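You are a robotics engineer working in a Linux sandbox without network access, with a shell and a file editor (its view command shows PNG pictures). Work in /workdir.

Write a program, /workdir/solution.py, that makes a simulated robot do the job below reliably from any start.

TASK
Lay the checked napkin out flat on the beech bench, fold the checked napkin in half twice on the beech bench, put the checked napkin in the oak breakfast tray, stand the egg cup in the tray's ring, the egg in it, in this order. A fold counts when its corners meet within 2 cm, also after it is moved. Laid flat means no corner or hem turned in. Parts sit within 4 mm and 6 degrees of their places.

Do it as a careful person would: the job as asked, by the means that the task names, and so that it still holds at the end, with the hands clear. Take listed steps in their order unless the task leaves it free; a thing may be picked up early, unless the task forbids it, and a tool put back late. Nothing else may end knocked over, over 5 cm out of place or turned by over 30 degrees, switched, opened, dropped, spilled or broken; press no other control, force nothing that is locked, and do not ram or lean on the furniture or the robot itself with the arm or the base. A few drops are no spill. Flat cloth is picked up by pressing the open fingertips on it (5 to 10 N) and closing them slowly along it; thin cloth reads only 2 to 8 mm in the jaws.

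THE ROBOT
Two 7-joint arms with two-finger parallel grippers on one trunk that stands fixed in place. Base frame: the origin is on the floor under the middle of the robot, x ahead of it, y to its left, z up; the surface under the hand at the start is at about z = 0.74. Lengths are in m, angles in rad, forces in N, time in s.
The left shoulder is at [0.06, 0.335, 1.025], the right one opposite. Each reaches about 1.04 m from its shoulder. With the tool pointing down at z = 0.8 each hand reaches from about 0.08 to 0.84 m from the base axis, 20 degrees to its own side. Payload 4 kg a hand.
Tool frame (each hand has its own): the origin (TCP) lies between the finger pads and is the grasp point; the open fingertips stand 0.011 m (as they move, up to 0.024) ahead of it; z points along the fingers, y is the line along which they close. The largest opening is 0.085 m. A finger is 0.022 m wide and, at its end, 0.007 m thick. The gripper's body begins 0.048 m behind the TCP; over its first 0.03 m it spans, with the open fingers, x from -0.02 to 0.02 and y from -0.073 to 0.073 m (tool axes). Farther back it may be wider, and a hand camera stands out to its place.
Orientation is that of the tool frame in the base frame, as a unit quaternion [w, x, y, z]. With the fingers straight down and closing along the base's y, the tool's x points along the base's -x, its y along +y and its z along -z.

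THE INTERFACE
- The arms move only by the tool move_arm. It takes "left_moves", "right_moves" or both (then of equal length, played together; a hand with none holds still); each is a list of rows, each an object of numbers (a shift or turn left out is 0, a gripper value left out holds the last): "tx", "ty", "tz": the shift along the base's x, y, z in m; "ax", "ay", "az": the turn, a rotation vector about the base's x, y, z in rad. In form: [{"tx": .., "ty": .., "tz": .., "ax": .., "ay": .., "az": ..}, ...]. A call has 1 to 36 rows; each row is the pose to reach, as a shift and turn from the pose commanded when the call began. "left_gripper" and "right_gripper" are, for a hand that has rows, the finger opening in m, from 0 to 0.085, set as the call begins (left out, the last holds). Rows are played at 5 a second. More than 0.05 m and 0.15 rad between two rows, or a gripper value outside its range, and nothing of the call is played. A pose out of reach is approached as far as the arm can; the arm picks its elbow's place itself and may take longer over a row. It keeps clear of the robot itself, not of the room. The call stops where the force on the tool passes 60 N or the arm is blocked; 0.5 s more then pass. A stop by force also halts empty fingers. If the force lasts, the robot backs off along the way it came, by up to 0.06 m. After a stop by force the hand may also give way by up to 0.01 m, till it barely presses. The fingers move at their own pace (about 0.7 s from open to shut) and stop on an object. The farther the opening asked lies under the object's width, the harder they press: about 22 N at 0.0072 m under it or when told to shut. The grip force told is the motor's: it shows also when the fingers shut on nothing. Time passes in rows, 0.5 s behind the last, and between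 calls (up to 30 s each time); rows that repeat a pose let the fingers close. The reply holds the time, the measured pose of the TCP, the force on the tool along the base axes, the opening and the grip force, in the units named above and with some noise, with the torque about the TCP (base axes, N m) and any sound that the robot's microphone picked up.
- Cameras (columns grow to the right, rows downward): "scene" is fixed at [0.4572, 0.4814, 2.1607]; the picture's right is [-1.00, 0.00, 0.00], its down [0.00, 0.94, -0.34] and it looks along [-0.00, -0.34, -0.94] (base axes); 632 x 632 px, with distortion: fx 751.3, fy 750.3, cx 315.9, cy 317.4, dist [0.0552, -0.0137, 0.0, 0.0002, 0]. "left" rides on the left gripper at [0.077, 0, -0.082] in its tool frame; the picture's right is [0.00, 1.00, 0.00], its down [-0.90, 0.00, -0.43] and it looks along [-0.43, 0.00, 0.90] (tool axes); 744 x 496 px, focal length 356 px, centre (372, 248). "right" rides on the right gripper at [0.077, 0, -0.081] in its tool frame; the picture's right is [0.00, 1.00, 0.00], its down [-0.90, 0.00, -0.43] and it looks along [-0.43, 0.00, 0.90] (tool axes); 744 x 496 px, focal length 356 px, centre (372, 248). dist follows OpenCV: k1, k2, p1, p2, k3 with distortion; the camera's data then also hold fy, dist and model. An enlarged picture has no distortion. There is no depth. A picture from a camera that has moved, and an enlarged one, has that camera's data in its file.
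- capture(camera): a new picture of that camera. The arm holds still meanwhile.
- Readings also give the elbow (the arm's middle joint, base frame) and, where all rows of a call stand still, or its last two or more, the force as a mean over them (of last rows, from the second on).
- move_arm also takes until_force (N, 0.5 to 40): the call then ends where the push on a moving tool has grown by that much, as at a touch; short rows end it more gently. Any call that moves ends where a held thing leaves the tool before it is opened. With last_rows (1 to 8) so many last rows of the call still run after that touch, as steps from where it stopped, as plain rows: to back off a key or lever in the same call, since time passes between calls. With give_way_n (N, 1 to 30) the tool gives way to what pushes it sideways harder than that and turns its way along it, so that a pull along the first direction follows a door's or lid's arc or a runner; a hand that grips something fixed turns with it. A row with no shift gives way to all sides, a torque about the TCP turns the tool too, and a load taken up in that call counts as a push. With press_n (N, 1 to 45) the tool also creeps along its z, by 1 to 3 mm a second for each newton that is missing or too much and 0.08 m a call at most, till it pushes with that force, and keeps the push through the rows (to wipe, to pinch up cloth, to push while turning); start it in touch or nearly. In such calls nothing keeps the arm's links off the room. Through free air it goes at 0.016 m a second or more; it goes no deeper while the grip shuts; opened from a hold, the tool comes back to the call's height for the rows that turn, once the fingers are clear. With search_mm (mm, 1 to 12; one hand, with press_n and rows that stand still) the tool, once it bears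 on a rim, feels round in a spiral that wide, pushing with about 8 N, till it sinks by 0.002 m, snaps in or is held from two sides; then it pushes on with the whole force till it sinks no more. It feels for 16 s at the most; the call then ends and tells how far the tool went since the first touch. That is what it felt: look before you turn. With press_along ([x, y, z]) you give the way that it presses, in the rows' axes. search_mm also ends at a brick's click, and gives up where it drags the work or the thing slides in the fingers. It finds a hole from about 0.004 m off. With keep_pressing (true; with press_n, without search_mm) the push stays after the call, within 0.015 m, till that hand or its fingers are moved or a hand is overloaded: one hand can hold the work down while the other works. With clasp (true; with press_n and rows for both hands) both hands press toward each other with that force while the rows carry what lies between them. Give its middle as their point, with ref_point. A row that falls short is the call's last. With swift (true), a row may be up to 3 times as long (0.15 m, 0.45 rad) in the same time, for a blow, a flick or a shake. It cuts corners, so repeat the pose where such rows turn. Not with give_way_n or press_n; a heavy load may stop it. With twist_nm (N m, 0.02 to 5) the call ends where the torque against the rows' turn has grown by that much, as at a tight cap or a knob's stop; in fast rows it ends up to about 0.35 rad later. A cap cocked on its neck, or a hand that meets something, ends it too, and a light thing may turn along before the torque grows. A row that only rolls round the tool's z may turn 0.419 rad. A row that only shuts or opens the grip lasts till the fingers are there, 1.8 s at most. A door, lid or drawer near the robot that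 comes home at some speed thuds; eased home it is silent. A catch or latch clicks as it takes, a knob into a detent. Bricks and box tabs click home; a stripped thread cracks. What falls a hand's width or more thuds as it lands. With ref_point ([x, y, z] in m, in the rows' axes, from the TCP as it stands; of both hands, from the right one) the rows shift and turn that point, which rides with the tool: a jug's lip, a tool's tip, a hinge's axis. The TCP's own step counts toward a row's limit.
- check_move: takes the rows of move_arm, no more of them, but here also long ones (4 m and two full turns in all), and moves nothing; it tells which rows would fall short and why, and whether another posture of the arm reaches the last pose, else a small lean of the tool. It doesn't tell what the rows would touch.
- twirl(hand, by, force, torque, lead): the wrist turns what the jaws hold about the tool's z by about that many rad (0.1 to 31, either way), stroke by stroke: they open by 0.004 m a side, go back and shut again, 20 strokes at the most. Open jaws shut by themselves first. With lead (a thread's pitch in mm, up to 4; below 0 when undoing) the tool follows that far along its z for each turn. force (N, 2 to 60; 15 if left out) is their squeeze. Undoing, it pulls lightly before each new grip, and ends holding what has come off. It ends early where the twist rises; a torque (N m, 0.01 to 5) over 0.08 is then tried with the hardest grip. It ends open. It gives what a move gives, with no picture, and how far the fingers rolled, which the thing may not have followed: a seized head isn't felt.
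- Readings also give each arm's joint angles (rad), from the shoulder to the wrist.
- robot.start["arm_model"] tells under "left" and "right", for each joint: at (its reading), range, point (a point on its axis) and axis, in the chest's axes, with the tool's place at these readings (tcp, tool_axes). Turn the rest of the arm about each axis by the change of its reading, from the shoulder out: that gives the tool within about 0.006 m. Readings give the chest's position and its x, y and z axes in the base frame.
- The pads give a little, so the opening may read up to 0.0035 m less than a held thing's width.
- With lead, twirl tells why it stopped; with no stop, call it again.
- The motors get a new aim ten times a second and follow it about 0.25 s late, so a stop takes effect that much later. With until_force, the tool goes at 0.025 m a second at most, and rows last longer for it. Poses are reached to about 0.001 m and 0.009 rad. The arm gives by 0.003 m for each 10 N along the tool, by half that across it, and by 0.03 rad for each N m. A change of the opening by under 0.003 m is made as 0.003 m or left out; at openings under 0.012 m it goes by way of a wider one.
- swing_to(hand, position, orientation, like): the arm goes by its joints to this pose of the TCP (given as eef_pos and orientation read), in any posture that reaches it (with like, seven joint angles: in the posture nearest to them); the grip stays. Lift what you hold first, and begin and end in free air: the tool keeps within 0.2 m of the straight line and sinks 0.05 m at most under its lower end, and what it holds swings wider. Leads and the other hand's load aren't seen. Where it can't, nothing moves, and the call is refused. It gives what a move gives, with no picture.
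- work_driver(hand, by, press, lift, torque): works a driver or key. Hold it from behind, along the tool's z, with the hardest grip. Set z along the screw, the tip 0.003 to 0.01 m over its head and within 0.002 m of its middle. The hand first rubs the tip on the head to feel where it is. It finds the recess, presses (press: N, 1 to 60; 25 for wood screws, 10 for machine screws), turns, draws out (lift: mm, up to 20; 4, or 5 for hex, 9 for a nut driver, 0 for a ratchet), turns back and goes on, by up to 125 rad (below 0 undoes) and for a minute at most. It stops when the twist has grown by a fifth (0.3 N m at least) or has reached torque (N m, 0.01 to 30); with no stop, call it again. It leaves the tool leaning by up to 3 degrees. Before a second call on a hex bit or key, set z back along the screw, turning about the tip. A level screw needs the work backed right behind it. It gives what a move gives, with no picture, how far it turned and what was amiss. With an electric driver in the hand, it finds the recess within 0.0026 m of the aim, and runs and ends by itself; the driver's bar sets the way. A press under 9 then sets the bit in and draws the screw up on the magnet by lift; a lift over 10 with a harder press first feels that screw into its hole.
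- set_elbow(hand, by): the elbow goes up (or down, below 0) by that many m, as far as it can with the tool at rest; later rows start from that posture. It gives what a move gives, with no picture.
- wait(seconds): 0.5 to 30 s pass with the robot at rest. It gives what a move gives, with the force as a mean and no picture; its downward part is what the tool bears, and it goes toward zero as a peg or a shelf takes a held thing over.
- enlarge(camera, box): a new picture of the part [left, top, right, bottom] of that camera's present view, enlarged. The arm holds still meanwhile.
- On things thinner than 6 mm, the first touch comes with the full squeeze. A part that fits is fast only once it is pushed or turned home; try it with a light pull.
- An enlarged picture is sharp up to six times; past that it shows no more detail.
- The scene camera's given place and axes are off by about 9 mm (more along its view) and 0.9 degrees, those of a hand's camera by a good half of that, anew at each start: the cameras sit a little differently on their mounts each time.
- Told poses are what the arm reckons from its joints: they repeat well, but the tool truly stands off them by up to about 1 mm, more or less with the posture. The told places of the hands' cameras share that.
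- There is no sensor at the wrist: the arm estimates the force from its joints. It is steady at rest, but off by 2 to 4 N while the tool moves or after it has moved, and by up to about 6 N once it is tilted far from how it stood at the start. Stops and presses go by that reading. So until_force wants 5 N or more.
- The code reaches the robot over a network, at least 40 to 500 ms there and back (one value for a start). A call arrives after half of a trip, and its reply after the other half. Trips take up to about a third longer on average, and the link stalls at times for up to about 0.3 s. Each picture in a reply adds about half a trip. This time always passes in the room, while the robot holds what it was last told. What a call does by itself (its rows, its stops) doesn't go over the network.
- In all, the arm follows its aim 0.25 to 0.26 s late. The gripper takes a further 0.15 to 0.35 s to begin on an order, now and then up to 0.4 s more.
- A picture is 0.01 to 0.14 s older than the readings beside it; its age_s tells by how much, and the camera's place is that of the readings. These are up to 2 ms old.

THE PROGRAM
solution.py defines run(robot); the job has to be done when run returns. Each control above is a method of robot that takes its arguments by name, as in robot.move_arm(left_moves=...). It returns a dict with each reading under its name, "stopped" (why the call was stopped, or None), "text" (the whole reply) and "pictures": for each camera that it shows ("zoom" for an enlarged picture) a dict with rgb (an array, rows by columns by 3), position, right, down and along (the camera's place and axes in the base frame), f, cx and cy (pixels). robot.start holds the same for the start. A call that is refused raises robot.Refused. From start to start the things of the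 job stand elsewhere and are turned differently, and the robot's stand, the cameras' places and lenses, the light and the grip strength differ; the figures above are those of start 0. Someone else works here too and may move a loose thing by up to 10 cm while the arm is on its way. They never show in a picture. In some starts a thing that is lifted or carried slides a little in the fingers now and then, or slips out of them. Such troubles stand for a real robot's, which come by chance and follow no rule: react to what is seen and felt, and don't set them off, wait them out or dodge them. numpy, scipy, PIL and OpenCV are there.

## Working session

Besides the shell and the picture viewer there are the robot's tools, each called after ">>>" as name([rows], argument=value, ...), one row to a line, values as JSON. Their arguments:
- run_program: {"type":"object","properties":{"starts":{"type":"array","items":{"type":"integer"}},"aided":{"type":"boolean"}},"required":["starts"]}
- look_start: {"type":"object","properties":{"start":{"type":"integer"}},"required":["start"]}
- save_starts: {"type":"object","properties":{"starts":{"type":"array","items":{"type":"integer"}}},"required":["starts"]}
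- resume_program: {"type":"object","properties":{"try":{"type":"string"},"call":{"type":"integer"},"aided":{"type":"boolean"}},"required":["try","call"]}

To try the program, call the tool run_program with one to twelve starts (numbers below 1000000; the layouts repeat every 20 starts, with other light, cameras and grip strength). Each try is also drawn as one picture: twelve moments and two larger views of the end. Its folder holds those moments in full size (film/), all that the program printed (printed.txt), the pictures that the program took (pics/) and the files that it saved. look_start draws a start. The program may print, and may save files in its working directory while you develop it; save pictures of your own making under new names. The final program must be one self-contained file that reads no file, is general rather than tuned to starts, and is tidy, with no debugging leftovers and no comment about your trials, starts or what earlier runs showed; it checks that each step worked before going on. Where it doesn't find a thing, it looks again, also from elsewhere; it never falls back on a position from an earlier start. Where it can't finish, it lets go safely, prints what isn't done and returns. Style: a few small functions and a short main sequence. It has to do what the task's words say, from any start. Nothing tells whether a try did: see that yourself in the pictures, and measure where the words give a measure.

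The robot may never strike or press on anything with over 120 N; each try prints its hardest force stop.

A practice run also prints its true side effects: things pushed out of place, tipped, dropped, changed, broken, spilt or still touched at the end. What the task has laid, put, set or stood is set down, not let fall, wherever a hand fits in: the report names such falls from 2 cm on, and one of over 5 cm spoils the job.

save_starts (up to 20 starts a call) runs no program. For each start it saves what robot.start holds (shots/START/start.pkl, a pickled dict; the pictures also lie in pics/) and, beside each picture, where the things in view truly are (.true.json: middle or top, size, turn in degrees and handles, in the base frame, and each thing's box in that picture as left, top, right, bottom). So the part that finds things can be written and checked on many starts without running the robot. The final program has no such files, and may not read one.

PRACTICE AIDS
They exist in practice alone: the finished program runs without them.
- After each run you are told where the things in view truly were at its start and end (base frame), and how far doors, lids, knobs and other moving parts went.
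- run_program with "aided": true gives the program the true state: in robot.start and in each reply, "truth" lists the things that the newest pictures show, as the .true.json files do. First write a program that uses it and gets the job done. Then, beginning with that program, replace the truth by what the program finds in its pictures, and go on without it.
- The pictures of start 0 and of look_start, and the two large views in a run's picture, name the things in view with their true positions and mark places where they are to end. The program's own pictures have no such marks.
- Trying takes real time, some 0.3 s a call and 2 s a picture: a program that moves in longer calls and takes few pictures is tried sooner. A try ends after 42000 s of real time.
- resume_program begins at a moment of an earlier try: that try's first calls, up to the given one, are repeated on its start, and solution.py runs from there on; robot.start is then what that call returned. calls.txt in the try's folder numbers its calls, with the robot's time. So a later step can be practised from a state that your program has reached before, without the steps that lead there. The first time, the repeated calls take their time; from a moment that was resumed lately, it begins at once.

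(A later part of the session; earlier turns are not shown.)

>>> run_program(starts=[60,61,62,63,64,65,66,67,68,69,70,71], aided=true)

```text
start 60: the program ran to its end; ended at 395 s after 185 calls; force stops 0; side effects: none; picture: runs/064_start60/film.png
truly, at the start (base frame, m): checked napkin middle [0.657, -0.38, 0.758], its own corners [[0.707, -0.352, 0.74], [0.75, -0.432, 0.742], [0.629, -0.442, 0.74], [0.566, -0.247, 0.741]], 27% lying open; beech bench top [0.685, 0.14, 0.74], turned -90.0 degrees; oak breakfast tray top [0.543, 0.32, 0.746], turned -90.0 degrees; egg cup middle [0.405, -0.385, 0.771], turned 0.0 degrees; boiled egg middle [0.405, -0.295, 0.777], turned 0.0 degrees; egg board middle [0.405, -0.34, 0.752], turned 0.0 degrees; oak breakfast tray middle [0.505, 0.32, 0.751], turned -90.0 degrees
truly, at the end (base frame, m): checked napkin middle [0.54, 0.303, 0.749], its own corners [[0.43, 0.26, 0.751], [0.473, 0.199, 0.747], [0.446, 0.213, 0.747], [0.454, 0.216, 0.757]], 28% lying open; beech bench top [0.685, 0.14, 0.74], turned -90.0 degrees; oak breakfast tray top [0.543, 0.32, 0.746], turned -90.0 degrees; egg cup middle [0.405, -0.385, 0.771], turned 0.0 degrees; boiled egg middle [0.405, -0.295, 0.777], turned 0.0 degrees; oak breakfast tray middle [0.505, 0.32, 0.751], turned -90.0 degrees; egg board middle [0.405, -0.34, 0.752], turned 0.0 degrees
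variant 0.013 a
[7] t=21 seen 0.27    corner
[32] t=79 seen 0.55    hem
[45] t=109 seen 0.92 m0.45 [323 365 373 364] h-0.85 | 0.91 [358 298 354 375] 0.76    smooth
[52] t=125 seen 0.96 m0.69 [350 367 372 367] h-0.60 | 0.95 [360 321 367 372] 0.761    smooth
[59] t=140 seen 0.96 m0.70 [350 367 370 373] h-0.82 | 0.96 [362 322 374 371] 0.761    hem
[72] t=169 seen 0.94 m0.35 [372 360 316 373] h-0.97 | 0.93 [343 373 372 314] 0.761    smooth
[79] t=185 seen 0.98 m0.34 [369 357 375 375] h0.79 | 0.98 [353 368 374 355] 0.747    smooth
[86] t=200 seen 0.99 m0.26 [374 373 359 374] h0.82 | 0.99 [358 371 375 354] 0.747    hem
[99] t=228 seen 0.92 m0.23 [315 367 360 374] h-0.06 | 0.92 [342 296 369 357] 0.763    hem
[112] t=257 seen 0.97 m0.35 [370 357 350 374] h-0.01 | 0.96 [353 370 370 335] 0.752    smooth
[119] t=271 seen 0.99 m0.82 [369 375 372 374] h0.89 | 0.99 [363 368 373 367] 0.751 [135] t=306 seen 0.50   FOLD 1 box [383. 191.] fill 0.96 at [ 0.556 -0.024] pairs [1, 5, 369, 370, 374, 375] 
[171] t=373 seen 0.26   FOLD 2 box [194. 200.] fill 0.94 at [0.564 0.055] pairs [13, 15, 16, 24, 28, 33] [[-9 11 0] [19 -7 -3] [-9 -4 -3] [-2 -1 7]]
[180] carry pinched [477, -40, 744] [[-14 20 0] [21 -11 -3] [-7 -7 -3] [-1 -4 7]] max 47 0.24 0.781 [0.0032, 0.0853]
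[185] t=395 seen 0.29   FOLD 3 box [217. 216.] fill 0.85 at [0.536 0.305] pairs [13, 27, 30, 50, 50, 75] [[-21 38 0] [22 -23 -4] [-5 -9 -4] [3 -6 6]]

start 61: the program ran to its end; ended at 401 s after 163 calls; force stops 0; side effects: napkin is still touched; picture: runs/064_start61/film.png
truly, at the start (base frame, m): checked napkin middle [0.663, -0.198, 0.757], its own corners [[0.692, -0.161, 0.741], [0.765, -0.231, 0.741], [0.7, -0.305, 0.741], [0.517, -0.113, 0.741]], 31% lying open; beech bench top [0.685, 0.24, 0.74], turned -90.0 degrees; oak breakfast tray top [0.543, 0.42, 0.746], turned -90.0 degrees; egg cup middle [0.369, -0.265, 0.771], turned -38.0 degrees; boiled egg middle [0.369, -0.183, 0.777], turned 56.0 degrees; egg board middle [0.415, -0.24, 0.752], turned 0.0 degrees; oak breakfast tray middle [0.505, 0.42, 0.751], turned -90.0 degrees
truly, at the end (base frame, m): checked napkin middle [0.6, -0.02, 0.744], its own corners [[0.693, -0.279, 0.749], [0.436, -0.021, 0.74], [0.622, 0.214, 0.74], [0.488, 0.011, 0.741]], 51% lying open; beech bench top [0.685, 0.24, 0.74], turned -90.0 degrees; oak breakfast tray top [0.543, 0.42, 0.746], turned -90.0 degrees; egg cup middle [0.369, -0.265, 0.771], turned -38.0 degrees; boiled egg middle [0.369, -0.183, 0.777], turned 56.0 degrees; egg board middle [0.415, -0.24, 0.752], turned 0.0 degrees; oak breakfast tray middle [0.505, 0.42, 0.751], turned -90.0 degrees
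variant 0.009 b
[6] t=14 seen 0.32    corner
[31] t=83 seen 0.57    hem
[44] t=116 seen 0.90 m0.41 [320 362 375 368] h-0.96 | 0.9 [359 297 361 376] 0.763    smooth
[51] t=133 seen 0.95 m0.60 [347 366 375 368] h0.01 | 0.96 [359 319 368 376] 0.764    smooth
[58] t=149 seen 0.95 m0.63 [348 366 374 372] h-0.07 | 0.94 [360 318 372 374] 0.764    hem
[71] t=183 seen 0.97 m0.09 [375 360 350 372] h0.43 | 0.97 [361 374 372 353] 0.752    smooth
[78] t=200 seen 0.99 m0.74 [371 365 371 375] h0.79 | 1.0 [365 371 376 373] 0.747 [94] t=238 seen 0.50   FOLD 1 box [379. 189.] fill 0.98 at [0.548 0.08 ] pairs [1, 3, 372, 373, 375, 376] 
[132] t=317 seen 0.28   FOLD 2 box [217. 229.] fill 0.80 at [0.544 0.159] pairs [1, 17, 73, 74, 89, 89] [[-32 24 0] [28 -18 0] [37 -32 0] [-32 25 0]]
   corner
[157] t=386 seen 0.55 END time limit

start 62: the program ran to its end; ended at 266 s after 115 calls; force stops 0; side effects: none; picture: runs/064_start62/film.png
truly, at the start (base frame, m): checked napkin middle [0.558, -0.334, 0.759], its own corners [[0.585, -0.296, 0.741], [0.645, -0.388, 0.741], [0.528, -0.406, 0.741], [0.434, -0.224, 0.741]], 27% lying open; beech bench top [0.585, 0.19, 0.74], turned -90.0 degrees; oak breakfast tray top [0.443, 0.37, 0.746], turned -90.0 degrees; egg cup middle [0.307, -0.345, 0.771], turned 163.0 degrees; boiled egg middle [0.314, -0.264, 0.777], turned 2.0 degrees; egg board middle [0.315, -0.309, 0.752], turned 2.0 degrees; oak breakfast tray middle [0.405, 0.37, 0.751], turned -90.0 degrees
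truly, at the end (base frame, m): checked napkin middle [0.449, 0.119, 0.743], its own corners [[0.364, 0.029, 0.745], [0.364, 0.03, 0.741], [0.366, 0.027, 0.741], [0.36, 0.026, 0.746]], 25% lying open; beech bench top [0.585, 0.19, 0.74], turned -90.0 degrees; oak breakfast tray top [0.442, 0.371, 0.746], turned -90.0 degrees; egg cup middle [0.307, -0.345, 0.771], turned 163.0 degrees; boiled egg middle [0.314, -0.264, 0.777], turned 2.0 degrees; egg board middle [0.315, -0.309, 0.752], turned 2.0 degrees
variant 0.013 c
[6] t=13 seen 0.26    corner
[31] t=78 seen 0.62    hem
[44] t=110 seen 0.95 m0.03 [348 366 372 367] h0.06 | 0.95 [365 347 364 375] 0.753    smooth
[51] t=126 seen 0.98 m0.79 [379 373 369 364] h0.84 | 0.99 [374 377 365 372] 0.747 [67] t=164 seen 0.50   FOLD 1 box [377. 191.] fill 0.97 at [0.452 0.015] pairs [2, 4, 373, 374, 377, 378] 
[103] t=234 seen 0.25   FOLD 2 box [199. 191.] fill 0.94 at [0.453 0.126] pairs [4, 4, 5, 5, 8, 8] [[1 1 2] [1 2 -2] [3 -1 -2] [-3 -2 3]]
TROUBLE a hand fell short of its place
[115] t=265 seen 0.25   FOLD 3 box [193. 191.] fill 0.95 at [0.454 0.124] pairs [4, 4, 5, 5, 8, 8] [[1 1 2] [1 2 -2] [3 -1 -2] [-3 -2 3]]

start 63: the program ran to its end; ended at 401 s after 150 calls; force stops 0; side effects: napkin is still touched; picture: runs/064_start63/film.png
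truly, at the start (base frame, m): checked napkin middle [0.678, -0.306, 0.758], its own corners [[0.712, -0.262, 0.74], [0.785, -0.334, 0.745], [0.676, -0.399, 0.741], [0.541, -0.22, 0.741]], 28% lying open; beech bench top [0.685, 0.19, 0.74], turned -90.0 degrees; oak breakfast tray top [0.543, 0.37, 0.746], turned -90.0 degrees; egg cup middle [0.37, -0.343, 0.771], turned -147.0 degrees; boiled egg middle [0.401, -0.243, 0.777], turned 5.0 degrees; egg board middle [0.405, -0.288, 0.752], turned 5.0 degrees; oak breakfast tray middle [0.505, 0.37, 0.751], turned -90.0 degrees
truly, at the end (base frame, m): checked napkin middle [0.616, -0.067, 0.744], its own corners [[0.661, 0.197, 0.74], [0.507, -0.058, 0.741], [0.685, -0.318, 0.75], [0.426, -0.088, 0.747]], 57% lying open; beech bench top [0.685, 0.19, 0.74], turned -90.0 degrees; oak breakfast tray top [0.543, 0.37, 0.746], turned -90.0 degrees; egg cup middle [0.37, -0.343, 0.771], turned -147.0 degrees; boiled egg middle [0.401, -0.243, 0.777], turned 5.0 degrees; egg board middle [0.405, -0.288, 0.752], turned 5.0 degrees; oak breakfast tray middle [0.505, 0.37, 0.751], turned -90.0 degrees
variant 0.009 a
[6] t=14 seen 0.29    corner
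[31] t=84 seen 0.57    part hem
[44] t=118 seen 0.58    hem
[57] t=153 seen 0.92 | 0.91 [367 347 301 359] 0.759    hem
[70] t=186 seen 0.96 m0.10 [335 364 372 375] h-0.20 | 0.95 [335 357 353 369] 0.756    hem
[83] t=220 seen 0.90 m0.26 [372 365 311 371] h0.58 | 0.88 [367 337 310 371] 0.765    hem
[96] t=256 seen 0.90 | 0.9 [345 345 315 351] 0.76    corner
[122] t=325 seen 0.30    corner
[147] t=392 seen 0.57 END time limit

start 64: the program ran to its end; ended at 404 s after 141 calls; force stops 0; side effects: napkin is still touched; picture: runs/064_start64/film.png
truly, at the start (base frame, m): checked napkin middle [0.65, -0.148, 0.761], its own corners [[0.682, -0.119, 0.741], [0.749, -0.199, 0.747], [0.635, -0.222, 0.764], [0.526, -0.049, 0.743]], 21% lying open; beech bench top [0.685, 0.29, 0.74], turned -90.0 degrees; oak breakfast tray top [0.543, 0.47, 0.746], turned -90.0 degrees; egg cup middle [0.408, -0.234, 0.771], turned -5.0 degrees; boiled egg middle [0.366, -0.156, 0.777], turned -52.0 degrees; egg board middle [0.411, -0.189, 0.752], turned -5.0 degrees; oak breakfast tray middle [0.505, 0.47, 0.751], turned -90.0 degrees
truly, at the end (base frame, m): checked napkin middle [0.631, -0.243, 0.755], its own corners [[0.655, -0.28, 0.74], [0.647, -0.33, 0.741], [0.647, -0.068, 0.748], [0.589, -0.112, 0.753]], 34% lying open; beech bench top [0.685, 0.29, 0.74], turned -90.0 degrees; oak breakfast tray top [0.543, 0.47, 0.746], turned -90.0 degrees; egg cup middle [0.408, -0.234, 0.771], turned -5.0 degrees; boiled egg middle [0.366, -0.156, 0.777], turned -52.0 degrees; egg board middle [0.411, -0.189, 0.752], turned -5.0 degrees
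variant 0.013 b
[6] t=14 seen 0.22   [25] ['pinch', 'lift', 'go'] stopped in row 3 (left hand): the held thing left the tool; the comman []
TROUBLE stopped in row 3 (left hand): the held thing left the tool; the commanded pose is now the measured one
[34] t=95 seen 0.36 TROUBLE a pinch took no cloth
[60] t=169 seen 0.25    corner
[85] t=238 seen 0.24    corner
[110] t=310 seen 0.63    part hem
[123] t=346 seen 0.56 END time limit

start 65: the program ran to its end; ended at 401 s after 178 calls; force stops 0; side effects: napkin is still touched; picture: runs/064_start65/film.png
truly, at the start (base frame, m): checked napkin middle [0.669, -0.277, 0.758], its own corners [[0.713, -0.241, 0.741], [0.757, -0.342, 0.742], [0.645, -0.369, 0.741], [0.58, -0.162, 0.741]], 27% lying open; beech bench top [0.685, 0.19, 0.74], turned -90.0 degrees; oak breakfast tray top [0.543, 0.37, 0.746], turned -90.0 degrees; egg cup middle [0.398, -0.35, 0.771], turned -8.0 degrees; boiled egg middle [0.411, -0.261, 0.777], turned -8.0 degrees; egg board middle [0.404, -0.305, 0.752], turned -8.0 degrees; oak breakfast tray middle [0.505, 0.37, 0.751], turned -90.0 degrees
truly, at the end (base frame, m): checked napkin middle [0.628, -0.18, 0.754], its own corners [[0.582, 0.01, 0.741], [0.734, -0.105, 0.743], [0.63, -0.433, 0.804], [0.66, -0.088, 0.748]], 34% lying open; beech bench top [0.685, 0.19, 0.74], turned -90.0 degrees; oak breakfast tray top [0.543, 0.37, 0.746], turned -90.0 degrees; egg cup middle [0.398, -0.35, 0.771], turned -8.0 degrees; boiled egg middle [0.411, -0.261, 0.777], turned -8.0 degrees; egg board middle [0.404, -0.305, 0.752], turned -8.0 degrees
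variant 0.009 c
[6] t=12 seen 0.28 TROUBLE a pinch took no cloth
[32] t=67 seen 0.19    corner
[57] t=120 seen 0.37    part hem
[70] t=148 seen 0.71    hem
[83] t=177 seen 0.88 m0.07 [327 341 372 333] h-0.92 | 0.88 [325 330 338 337] 0.774    hem
[96] t=206 seen 0.84   [105] ['hang_flat', 'drape', 'go'] stopped in row 4 (left hand): the held thing left the tool; the comman []
TROUBLE stopped in row 4 (left hand): the held thing left the tool; the commanded pose is now the measured one
[112] t=240 seen 0.20    corner
[137] t=304 seen 0.45    corner
[162] t=362 seen 0.66 END time limit

start 66: the program ran to its end; ended at 402 s after 156 calls; force stops 0; side effects: none; picture: runs/064_start66/film.png
truly, at the start (base frame, m): checked napkin middle [0.569, -0.203, 0.758], its own corners [[0.611, -0.163, 0.741], [0.642, -0.275, 0.743], [0.555, -0.325, 0.741], [0.473, -0.061, 0.741]], 26% lying open; beech bench top [0.585, 0.24, 0.74], turned -90.0 degrees; oak breakfast tray top [0.443, 0.42, 0.746], turned -90.0 degrees; egg cup middle [0.315, -0.285, 0.771], turned 0.0 degrees; boiled egg middle [0.315, -0.195, 0.777], turned 0.0 degrees; egg board middle [0.315, -0.24, 0.752], turned 0.0 degrees; oak breakfast tray middle [0.405, 0.42, 0.751], turned -90.0 degrees
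truly, at the end (base frame, m): checked napkin middle [0.505, 0.089, 0.743], its own corners [[0.684, 0.276, 0.741], [0.649, -0.062, 0.741], [0.323, -0.092, 0.743], [0.328, 0.248, 0.741]], 91% lying open; beech bench top [0.585, 0.24, 0.74], turned -90.0 degrees; oak breakfast tray top [0.443, 0.42, 0.746], turned -90.0 degrees; egg cup middle [0.315, -0.285, 0.771], turned 0.0 degrees; boiled egg middle [0.315, -0.195, 0.777], turned 0.0 degrees; egg board middle [0.315, -0.24, 0.752], turned 0.0 degrees
variant 0.013 a
[6] t=14 seen 0.26    corner
[31] t=82 seen 0.65    part hem
[44] t=115 seen 0.65    part hem
[57] t=150 seen 0.74    hem
[70] t=185 seen 0.89 m0.00 [363 365 317 357] h-0.97 | 0.86 [364 349 323 344] 0.768    hem
[83] t=219 seen 0.92 m0.25 [334 366 367 344] h-0.98 | 0.9 [338 340 365 361] 0.762    hem
[96] t=253 seen 0.92 m0.12 [363 373 337 332] h-0.98 | 0.91 [369 325 337 368] 0.763    smooth
[105] t=273 seen 0.95 m0.07 [351 373 374 362] h-0.78 | 0.94 [357 358 370 371] 0.764   [114] ['spread', 'open_out', 'go'] stopped in row 10 (right hand): the held thing left the tool; the comm []
TROUBLE stopped in row 10 (right hand): the held thing left the tool; the commanded pose is now the measured one
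[118] t=301 seen 0.63    hem
[131] t=335 seen 0.88 m0.06 [360 372 332 323] h-0.43 | 0.86 [361 316 328 367] 0.768    hem
[144] t=368 seen 0.87 m0.08 [329 367 348 330] h-0.92 | 0.86 [329 297 336 368] 0.768    hem
END time limit

start 67: the program ran to its end; ended at 400 s after 176 calls; force stops 0; side effects: napkin is still touched; picture: runs/064_start67/film.png
truly, at the start (base frame, m): checked napkin middle [0.586, -0.203, 0.758], its own corners [[0.624, -0.159, 0.741], [0.69, -0.226, 0.741], [0.589, -0.291, 0.74], [0.45, -0.105, 0.741]], 28% lying open; beech bench top [0.585, 0.24, 0.74], turned -90.0 degrees; oak breakfast tray top [0.443, 0.42, 0.746], turned -90.0 degrees; egg cup middle [0.288, -0.276, 0.771], turned 8.0 degrees; boiled egg middle [0.275, -0.187, 0.777], turned 8.0 degrees; oak breakfast tray middle [0.405, 0.42, 0.751], turned -90.0 degrees; egg board middle [0.282, -0.232, 0.752], turned 8.0 degrees
truly, at the end (base frame, m): checked napkin middle [0.604, -0.014, 0.744], its own corners [[0.622, 0.242, 0.742], [0.537, 0.022, 0.743], [0.692, -0.226, 0.741], [0.426, -0.033, 0.741]], 63% lying open; beech bench top [0.585, 0.24, 0.74], turned -90.0 degrees; oak breakfast tray top [0.443, 0.42, 0.746], turned -90.0 degrees; egg cup middle [0.288, -0.276, 0.771], turned 8.0 degrees; boiled egg middle [0.275, -0.187, 0.777], turned 8.0 degrees; egg board middle [0.282, -0.232, 0.752], turned 8.0 degrees; oak breakfast tray middle [0.405, 0.42, 0.751], turned -90.0 degrees
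variant 0.009 b
[6] t=12 seen 0.28    corner
[31] t=72 seen 0.68    hem
[44] t=100 seen 0.91 | 0.9 [310 329 361 363] 0.763    hem
[57] t=130 seen 0.82    hem
[70] t=159 seen 0.79    hem
[83] t=189 seen 0.79    part hem
[96] t=218 seen 0.86    corner
[122] t=277 seen 0.65    part hem
[135] t=305 seen 0.80    part hem
[148] t=334 seen 0.71    corner
[174] t=394 seen 0.64 END time limit

start 68: the program ran to its end; ended at 297 s after 141 calls; force stops 0; side effects: none; picture: runs/064_start68/film.png
truly, at the start (base frame, m): checked napkin middle [0.577, -0.284, 0.756], its own corners [[0.608, -0.243, 0.741], [0.689, -0.317, 0.741], [0.556, -0.353, 0.741], [0.442, -0.19, 0.741]], 31% lying open; beech bench top [0.585, 0.19, 0.74], turned -90.0 degrees; oak breakfast tray top [0.443, 0.37, 0.746], turned -90.0 degrees; egg cup middle [0.281, -0.337, 0.771], turned -2.0 degrees; boiled egg middle [0.285, -0.247, 0.777], turned -2.0 degrees; egg board middle [0.283, -0.292, 0.752], turned -2.0 degrees; oak breakfast tray middle [0.405, 0.37, 0.751], turned -90.0 degrees
truly, at the end (base frame, m): checked napkin middle [0.445, 0.125, 0.743], its own corners [[0.343, 0.052, 0.741], [0.349, 0.042, 0.749], [0.361, 0.037, 0.746], [0.363, 0.037, 0.749]], 26% lying open; beech bench top [0.585, 0.19, 0.74], turned -90.0 degrees; oak breakfast tray top [0.428, 0.353, 0.746], turned -84.0 degrees; egg cup middle [0.281, -0.337, 0.771], turned -2.0 degrees; boiled egg middle [0.285, -0.247, 0.777], turned -2.0 degrees; egg board middle [0.283, -0.292, 0.752], turned -2.0 degrees
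variant 0.013 c
[6] t=12 seen 0.31    corner
[31] t=72 seen 0.60    part hem
[44] t=100 seen 0.85    hem
[57] t=130 seen 0.90 m0.00 [318 331 373 356] h-0.88 | 0.9 [319 351 360 331] 0.767    hem
[70] t=158 seen 0.95 m0.03 [374 367 344 370] h0.38 | 0.95 [371 366 339 366] 0.757    smooth
[77] t=173 seen 0.99 m0.80 [369 372 375 373] h0.90 | 0.99 [367 370 370 371] 0.755 [93] t=207 seen 0.51   FOLD 1 box [387. 192.] fill 0.95 at [0.448 0.03 ] pairs [8, 9, 372, 372, 375, 375] 
[129] t=269 seen 0.26   FOLD 2 box [193. 204.] fill 0.94 at [0.445 0.127] pairs [3, 14, 15, 15, 26, 27] [[-12 11 -5] [-5 0 3] [7 -6 0] [9 -5 2]]
TROUBLE a hand fell short of its place
  [133] MOVED oak breakfast tray [0.405, 0.37, 0.751] [0.391, 0.353, 0.751] 0
  [136] MOVED oak breakfast tray [0.391, 0.353, 0.751] [0.39, 0.349, 0.751] 0
[141] t=297 seen 0.26   FOLD 3 box [191. 203.] fill 0.93 at [0.445 0.126] pairs [4, 13, 14, 15, 24, 26] [[-11 10 -5] [-5 0 3] [7 -5 0] [9 -5 3]]

start 69: the program ran to its end; ended at 402 s after 167 calls; force stops 0; side effects: napkin is still touched; picture: runs/064_start69/film.png
truly, at the start (base frame, m): checked napkin middle [0.645, -0.366, 0.758], its own corners [[0.687, -0.33, 0.741], [0.738, -0.405, 0.743], [0.624, -0.445, 0.74], [0.543, -0.239, 0.741]], 31% lying open; beech bench top [0.635, 0.09, 0.74], turned -90.0 degrees; oak breakfast tray top [0.493, 0.27, 0.746], turned -90.0 degrees; egg cup middle [0.345, -0.441, 0.771], turned 4.0 degrees; boiled egg middle [0.344, -0.361, 0.777], turned -2.0 degrees; egg board middle [0.343, -0.406, 0.752], turned -2.0 degrees; oak breakfast tray middle [0.455, 0.27, 0.751], turned -90.0 degrees
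truly, at the end (base frame, m): checked napkin middle [0.542, -0.327, 0.768], its own corners [[0.561, -0.355, 0.741], [0.573, -0.464, 0.754], [0.598, -0.191, 0.744], [0.471, -0.143, 0.741]], 31% lying open; beech bench top [0.635, 0.09, 0.74], turned -90.0 degrees; oak breakfast tray top [0.493, 0.27, 0.746], turned -90.0 degrees; egg cup middle [0.345, -0.441, 0.771], turned 4.0 degrees; boiled egg middle [0.344, -0.361, 0.777], turned -2.0 degrees; egg board middle [0.343, -0.406, 0.752], turned -2.0 degrees; oak breakfast tray middle [0.455, 0.27, 0.751], turned -90.0 degrees
variant 0.009 a
[7] t=22 seen 0.32    corner
[32] t=81 seen 0.61    hem
[45] t=112 seen 0.92 m0.16 [317 364 371 353] h-0.97 | 0.91 [361 294 351 377] 0.766    smooth
[52] t=128 seen 0.96 m0.62 [347 365 370 366] h-0.95 | 0.96 [357 324 366 376] 0.764    smooth
[59] t=143 seen 0.96 m0.41 [344 363 370 372] h-0.95 | 0.96 [359 319 374 375] 0.765    hem
[72] t=175 seen 0.93 m0.13 [376 346 336 354] h-0.90 | 0.93 [352 372 353 342] 0.761    smooth
[79] t=190 seen 0.98 m0.66 [375 364 372 361] h0.60 | 0.98 [367 370 362 372] 0.751    smooth
[86] t=207 seen 1.00 m0.73 [374 367 374 371] h0.78 | 1.0 [371 369 372 374] 0.747 [102] t=247 seen 0.50   FOLD 1 box [390. 190.] fill 0.95 at [ 0.496 -0.074] pairs [2, 5, 372, 372, 375, 375] 
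[138] t=323 seen 0.28   FOLD 2 box [212. 217.] fill 0.85 at [ 0.477 -0.012] pairs [9, 19, 47, 49, 55, 55] [[18 -22 1] [-6 26 0] [-22 16 0] [10 -20 0]]
TROUBLE the napkin slipped
[157] t=370 seen 0.12 END time limit

start 70: the program ran to its end; ended at 404 s after 166 calls; force stops 0; side effects: none; picture: runs/064_start70/film.png
truly, at the start (base frame, m): checked napkin middle [0.693, -0.319, 0.762], its own corners [[0.745, -0.259, 0.745], [0.805, -0.333, 0.743], [0.679, -0.414, 0.741], [0.536, -0.248, 0.741]], 26% lying open; beech bench top [0.685, 0.19, 0.74], turned -90.0 degrees; oak breakfast tray top [0.543, 0.37, 0.746], turned -90.0 degrees; egg cup middle [0.381, -0.31, 0.771], turned 113.0 degrees; boiled egg middle [0.396, -0.23, 0.777], turned 7.0 degrees; egg board middle [0.401, -0.275, 0.752], turned 7.0 degrees; oak breakfast tray middle [0.505, 0.37, 0.751], turned -90.0 degrees
truly, at the end (base frame, m): checked napkin middle [0.613, -0.083, 0.746], its own corners [[0.473, 0.099, 0.741], [0.656, 0.096, 0.748], [0.614, -0.176, 0.741], [0.501, -0.265, 0.753]], 56% lying open; beech bench top [0.685, 0.19, 0.74], turned -90.0 degrees; oak breakfast tray top [0.543, 0.37, 0.746], turned -90.0 degrees; egg cup middle [0.381, -0.31, 0.771], turned 113.0 degrees; boiled egg middle [0.396, -0.23, 0.777], turned 7.0 degrees; egg board middle [0.401, -0.275, 0.752], turned 7.0 degrees; oak breakfast tray middle [0.505, 0.37, 0.751], turned -90.0 degrees
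variant 0.013 b
[6] t=14 seen 0.27    corner
[31] t=73 seen 0.62    hem
[44] t=106 seen 0.87 m0.55 [323 337 373 370] h-0.96 | 0.86 [329 314 365 374] 0.765    hem
[57] t=139 seen 0.97 m0.31 [373 372 343 374] h0.14 | 0.97 [367 373 372 346] 0.753    smooth
[64] t=155 seen 1.00 m0.84 [370 375 376 375] h0.89 | 1.0 [374 370 375 377] 0.746 [80] t=193 seen 0.51   FOLD 1 box [379. 193.] fill 0.97 at [0.556 0.035] pairs [1, 7, 373, 374, 377, 378] 
[116] t=267 seen 0.27   FOLD 2 box [209. 200.] fill 0.89 at [0.561 0.12 ] pairs [9, 11, 13, 26, 28, 36] [[-3 1 4] [-1 7 -2] [16 -15 -2] [-12 8 -2]]
  [133] ['spread', 'open_out', 'pinch'] stopped in row 1 (left hand): the held thing left the tool; the comman []
TROUBLE stopped in row 1 (left hand): the held thing left the tool; the commanded pose is now the measured one
[140] t=328 seen 0.21    corner
[165] t=398 seen 0.56 END time limit

start 71: the program ran to its end; ended at 382 s after 144 calls; force stops 0; side effects: napkin is still touched; picture: runs/064_start71/film.png
truly, at the start (base frame, m): checked napkin middle [0.641, -0.427, 0.76], its own corners [[0.67, -0.371, 0.741], [0.747, -0.454, 0.744], [0.675, -0.53, 0.741], [0.521, -0.322, 0.741]], 27% lying open; beech bench top [0.635, 0.09, 0.74], turned -90.0 degrees; oak breakfast tray top [0.493, 0.27, 0.746], turned -90.0 degrees; egg cup middle [0.316, -0.439, 0.771], turned -135.0 degrees; boiled egg middle [0.358, -0.341, 0.777], turned 4.0 degrees; egg board middle [0.361, -0.385, 0.752], turned 4.0 degrees; oak breakfast tray middle [0.455, 0.27, 0.751], turned -90.0 degrees
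truly, at the end (base frame, m): checked napkin middle [0.527, -0.093, 0.804], its own corners [[0.648, -0.226, 0.876], [0.391, -0.171, 0.868], [0.377, 0.079, 0.741], [0.701, -0.002, 0.741]], 60% lying open; beech bench top [0.635, 0.09, 0.74], turned -90.0 degrees; oak breakfast tray top [0.493, 0.27, 0.746], turned -90.0 degrees; egg cup middle [0.316, -0.439, 0.771], turned -135.0 degrees; boiled egg middle [0.358, -0.341, 0.777], turned 4.0 degrees; egg board middle [0.361, -0.385, 0.752], turned 4.0 degrees
 of reach, approached as far as the arm can: row 1 (row 1: the arm would meet the other arm; short by 0.016 m and 0.0 rad)']
[44] t=126 seen 0.56   [45] ['pinch', 'travel', 'go']  ['left hand out of reach, approached as far as the arm can: row 17 (row 17: the arm would meet the other arm; short by 0.035 m and 0.052 rad)']
TROUBLE a hand fell short of its place
  [46] ['set_down', 'lift', 'go']  ['left hand out of reach, approached as far as the arm can: row 1 (row 1: the arm would meet the other arm; short by 0.016 m and 0.0 rad)']
[49] t=143 seen 0.56   [50] ['pinch', 'travel', 'go']  ['left hand out of reach, approached as far as the arm can: row 17 (row 17: the arm would meet the other arm; short by 0.035 m and 0.052 rad)']
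TROUBLE a hand fell short of its place
  [51] ['set_down', 'lift', 'go']  ['left hand out of reach, approached as far as the arm can: row 1 (row 1: the arm would meet the other arm; short by 0.016 m and 0.0 rad)']
[54] t=160 seen 0.56   [55] ['pinch', 'travel', 'go']  ['left hand out of reach, approached as far as the arm can: row 17 (row 17: the arm would meet the other arm; short by 0.035 m and 0.052 rad)']
TROUBLE a hand fell short of its place
  [56] ['set_down', 'lift', 'go']  ['left hand out of reach, approached as far as the arm can: row 1 (row 1: the arm would meet the other arm; short by 0.009 m and 0.0 rad)']
[59] t=177 seen 0.56    corner
[84] t=242 seen 0.54    hem
[97] t=271 seen 0.93 m0.08 [330 361 371 368] h0.14 | 0.93 [353 338 322 355] 0.761    smooth
[104] t=286 seen 0.98 m0.16 [363 372 369 368] h0.73 | 0.98 [353 348 359 364] 0.761    hem
[117] t=316 seen 0.88 m0.11 [359 352 339 349] h-0.97 | 0.87 [324 334 353 332] 0.768    hem
[130] t=346 seen 0.88 m0.00 [339 371 301 363] h0.28 | 0.87 [289 353 337 336] 0.77   [131] ['pinch', 'travel', 'go']  ['left hand out of reach, approached as far as the arm can: row 14 (row 14: the arm would meet the other arm; short by 0.022 m and 0.052 rad)']
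TROUBLE a hand fell short of its place
[135] t=361 seen 0.88 m0.00 [340 371 301 366] h0.24 | 0.87 [289 353 337 336] 0.77   [143] ['hang_flat', 'drape', 'go']  ['left hand out of reach, approached as far as the arm can: row 3 (row 3: the arm would meet the other arm; short by 0.006 m and 0.017 rad)']
TROUBLE a hand fell short of its place
  [144] ['set_down', 'go']  ['left hand out of reach, approached as far as the arm can: row 2 (row 2: the arm would meet the other arm; short by 0.021 m and 0.0 rad)']
END a hand fell short of its place
```

```bash
cd /workdir; cat dev/sv.py; cat dev/m.py; ls runs/064_start60; ls runs/064_start60/pics | head -50
```

```text
"""sv.py cols half kind runs... : draw the pictures taken by function `kind` in these runs"""
import sys,re; sys.path.insert(0,'/workdir/dev')
from t1 import *
def shots(run,kind):
    fs=[f for f in sorted(glob.glob(f'/workdir/runs/{run}/pics/*.png')) if '/000_' not in f]
    L=open(f'/workdir/runs/{run}/log.txt').read().split('\n'); out=[]
    ms=[(re.match(r"\[(\d+)\] (\S*) .*'camera': '(\w+)'",l),i) for i,l in enumerate(L)]; ms=[(m,i) for m,i in ms if m]
    for (m,i),f in zip(ms,fs):
        if re.search(kind,m[2]): out.append((f,int(m[1]),np.array(eval(L[i+1].split('NAPKIN ')[1].split(']]')[0]+']]'))/1000 if 'NAPKIN' in L[i+1] else None))
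    return out
if __name__=='__main__':
    cols,half,kind=int(sys.argv[1]),float(sys.argv[2]),sys.argv[3]; ims=[]; sl=eval('slice(%s)'%os.environ.get('N','99')); SZ=int(os.environ.get('SZ',300))
    for run in sys.argv[4:]:
        for f,n,K in shots(run,kind)[sl]:
            if 'scene' in f: continue
            p=cal(f); c=see_napkin(p,centre_of(p),half)
            if not c: continue
            im=draw(c,f"{run.replace('_start','s')} [{n}] {f[-12:-4]}",SZ)
            if K is not None:
                for j,k in enumerate(K): cv2.putText(im,str(j),tuple(int(SZ*(1-v/(2*half)))+d for v,d in zip((k[:2]-c.top.origin)[::-1],(-3,4))),0,0.4,(0,255,0),1)
            ims.append(im)
    save(ims,'/tmp/a.png',cols)
import sys
from PIL import Image, ImageDraw
out=sys.argv[1]; cols=int(sys.argv[2]); sc=float(sys.argv[3]); fs=sys.argv[4:]
ims=[Image.open(f).convert('RGB') for f in fs]
w=max(i.width for i in ims); h=max(i.height for i in ims)
W=Image.new('RGB',(w*cols,h*((len(ims)+cols-1)//cols)))
for k,(i,f) in enumerate(zip(ims,fs)):
    ImageDraw.Draw(i).text((4,2),'/'.join(f.split('/')[-3:]).replace('/pics',''),fill=(255,255,0),font_size=int(14/sc))
    W.paste(i,((k%cols)*w,(k//cols)*h))
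W.resize((int(W.width*sc),int(W.height*sc)),Image.LANCZOS).save(out)
calls.txt
film
film.png
log.txt
pics
printed.txt
solution.py
000_left.json
000_left.png
000_right.json
000_right.png
000_scene.json
000_scene.png
005_left.json
005_left.png
007_right.json
007_right.png
010_right.json
010_right.png
026_left.json
026_left.png
043_right.json
043_right.png
061_right.json
061_right.png
070_right.json
070_right.png
078_right.json
078_right.png
094_right.json
094_right.png
103_right.json
103_right.png
111_right.json
111_right.png
126_right.json
126_right.png
141_right.json
141_right.png
149_right.json
149_right.png
151_left.json
151_left.png
152_right.json
152_right.png
167_right.json
167_right.png
170_left.json
170_left.png
171_right.json
171_right.png
182_right.json
182_right.png
207_left.json
207_left.png
217_left.json
217_left.png
```

```bash
cd /workdir; N=1,9 SZ=240 python3 dev/sv.py 8 0.3 survey 064_start60 064_start63 064_start66 064_start67 064_start65; cp /tmp/a.png /tmp/b.png
```

```text
(no output)
```

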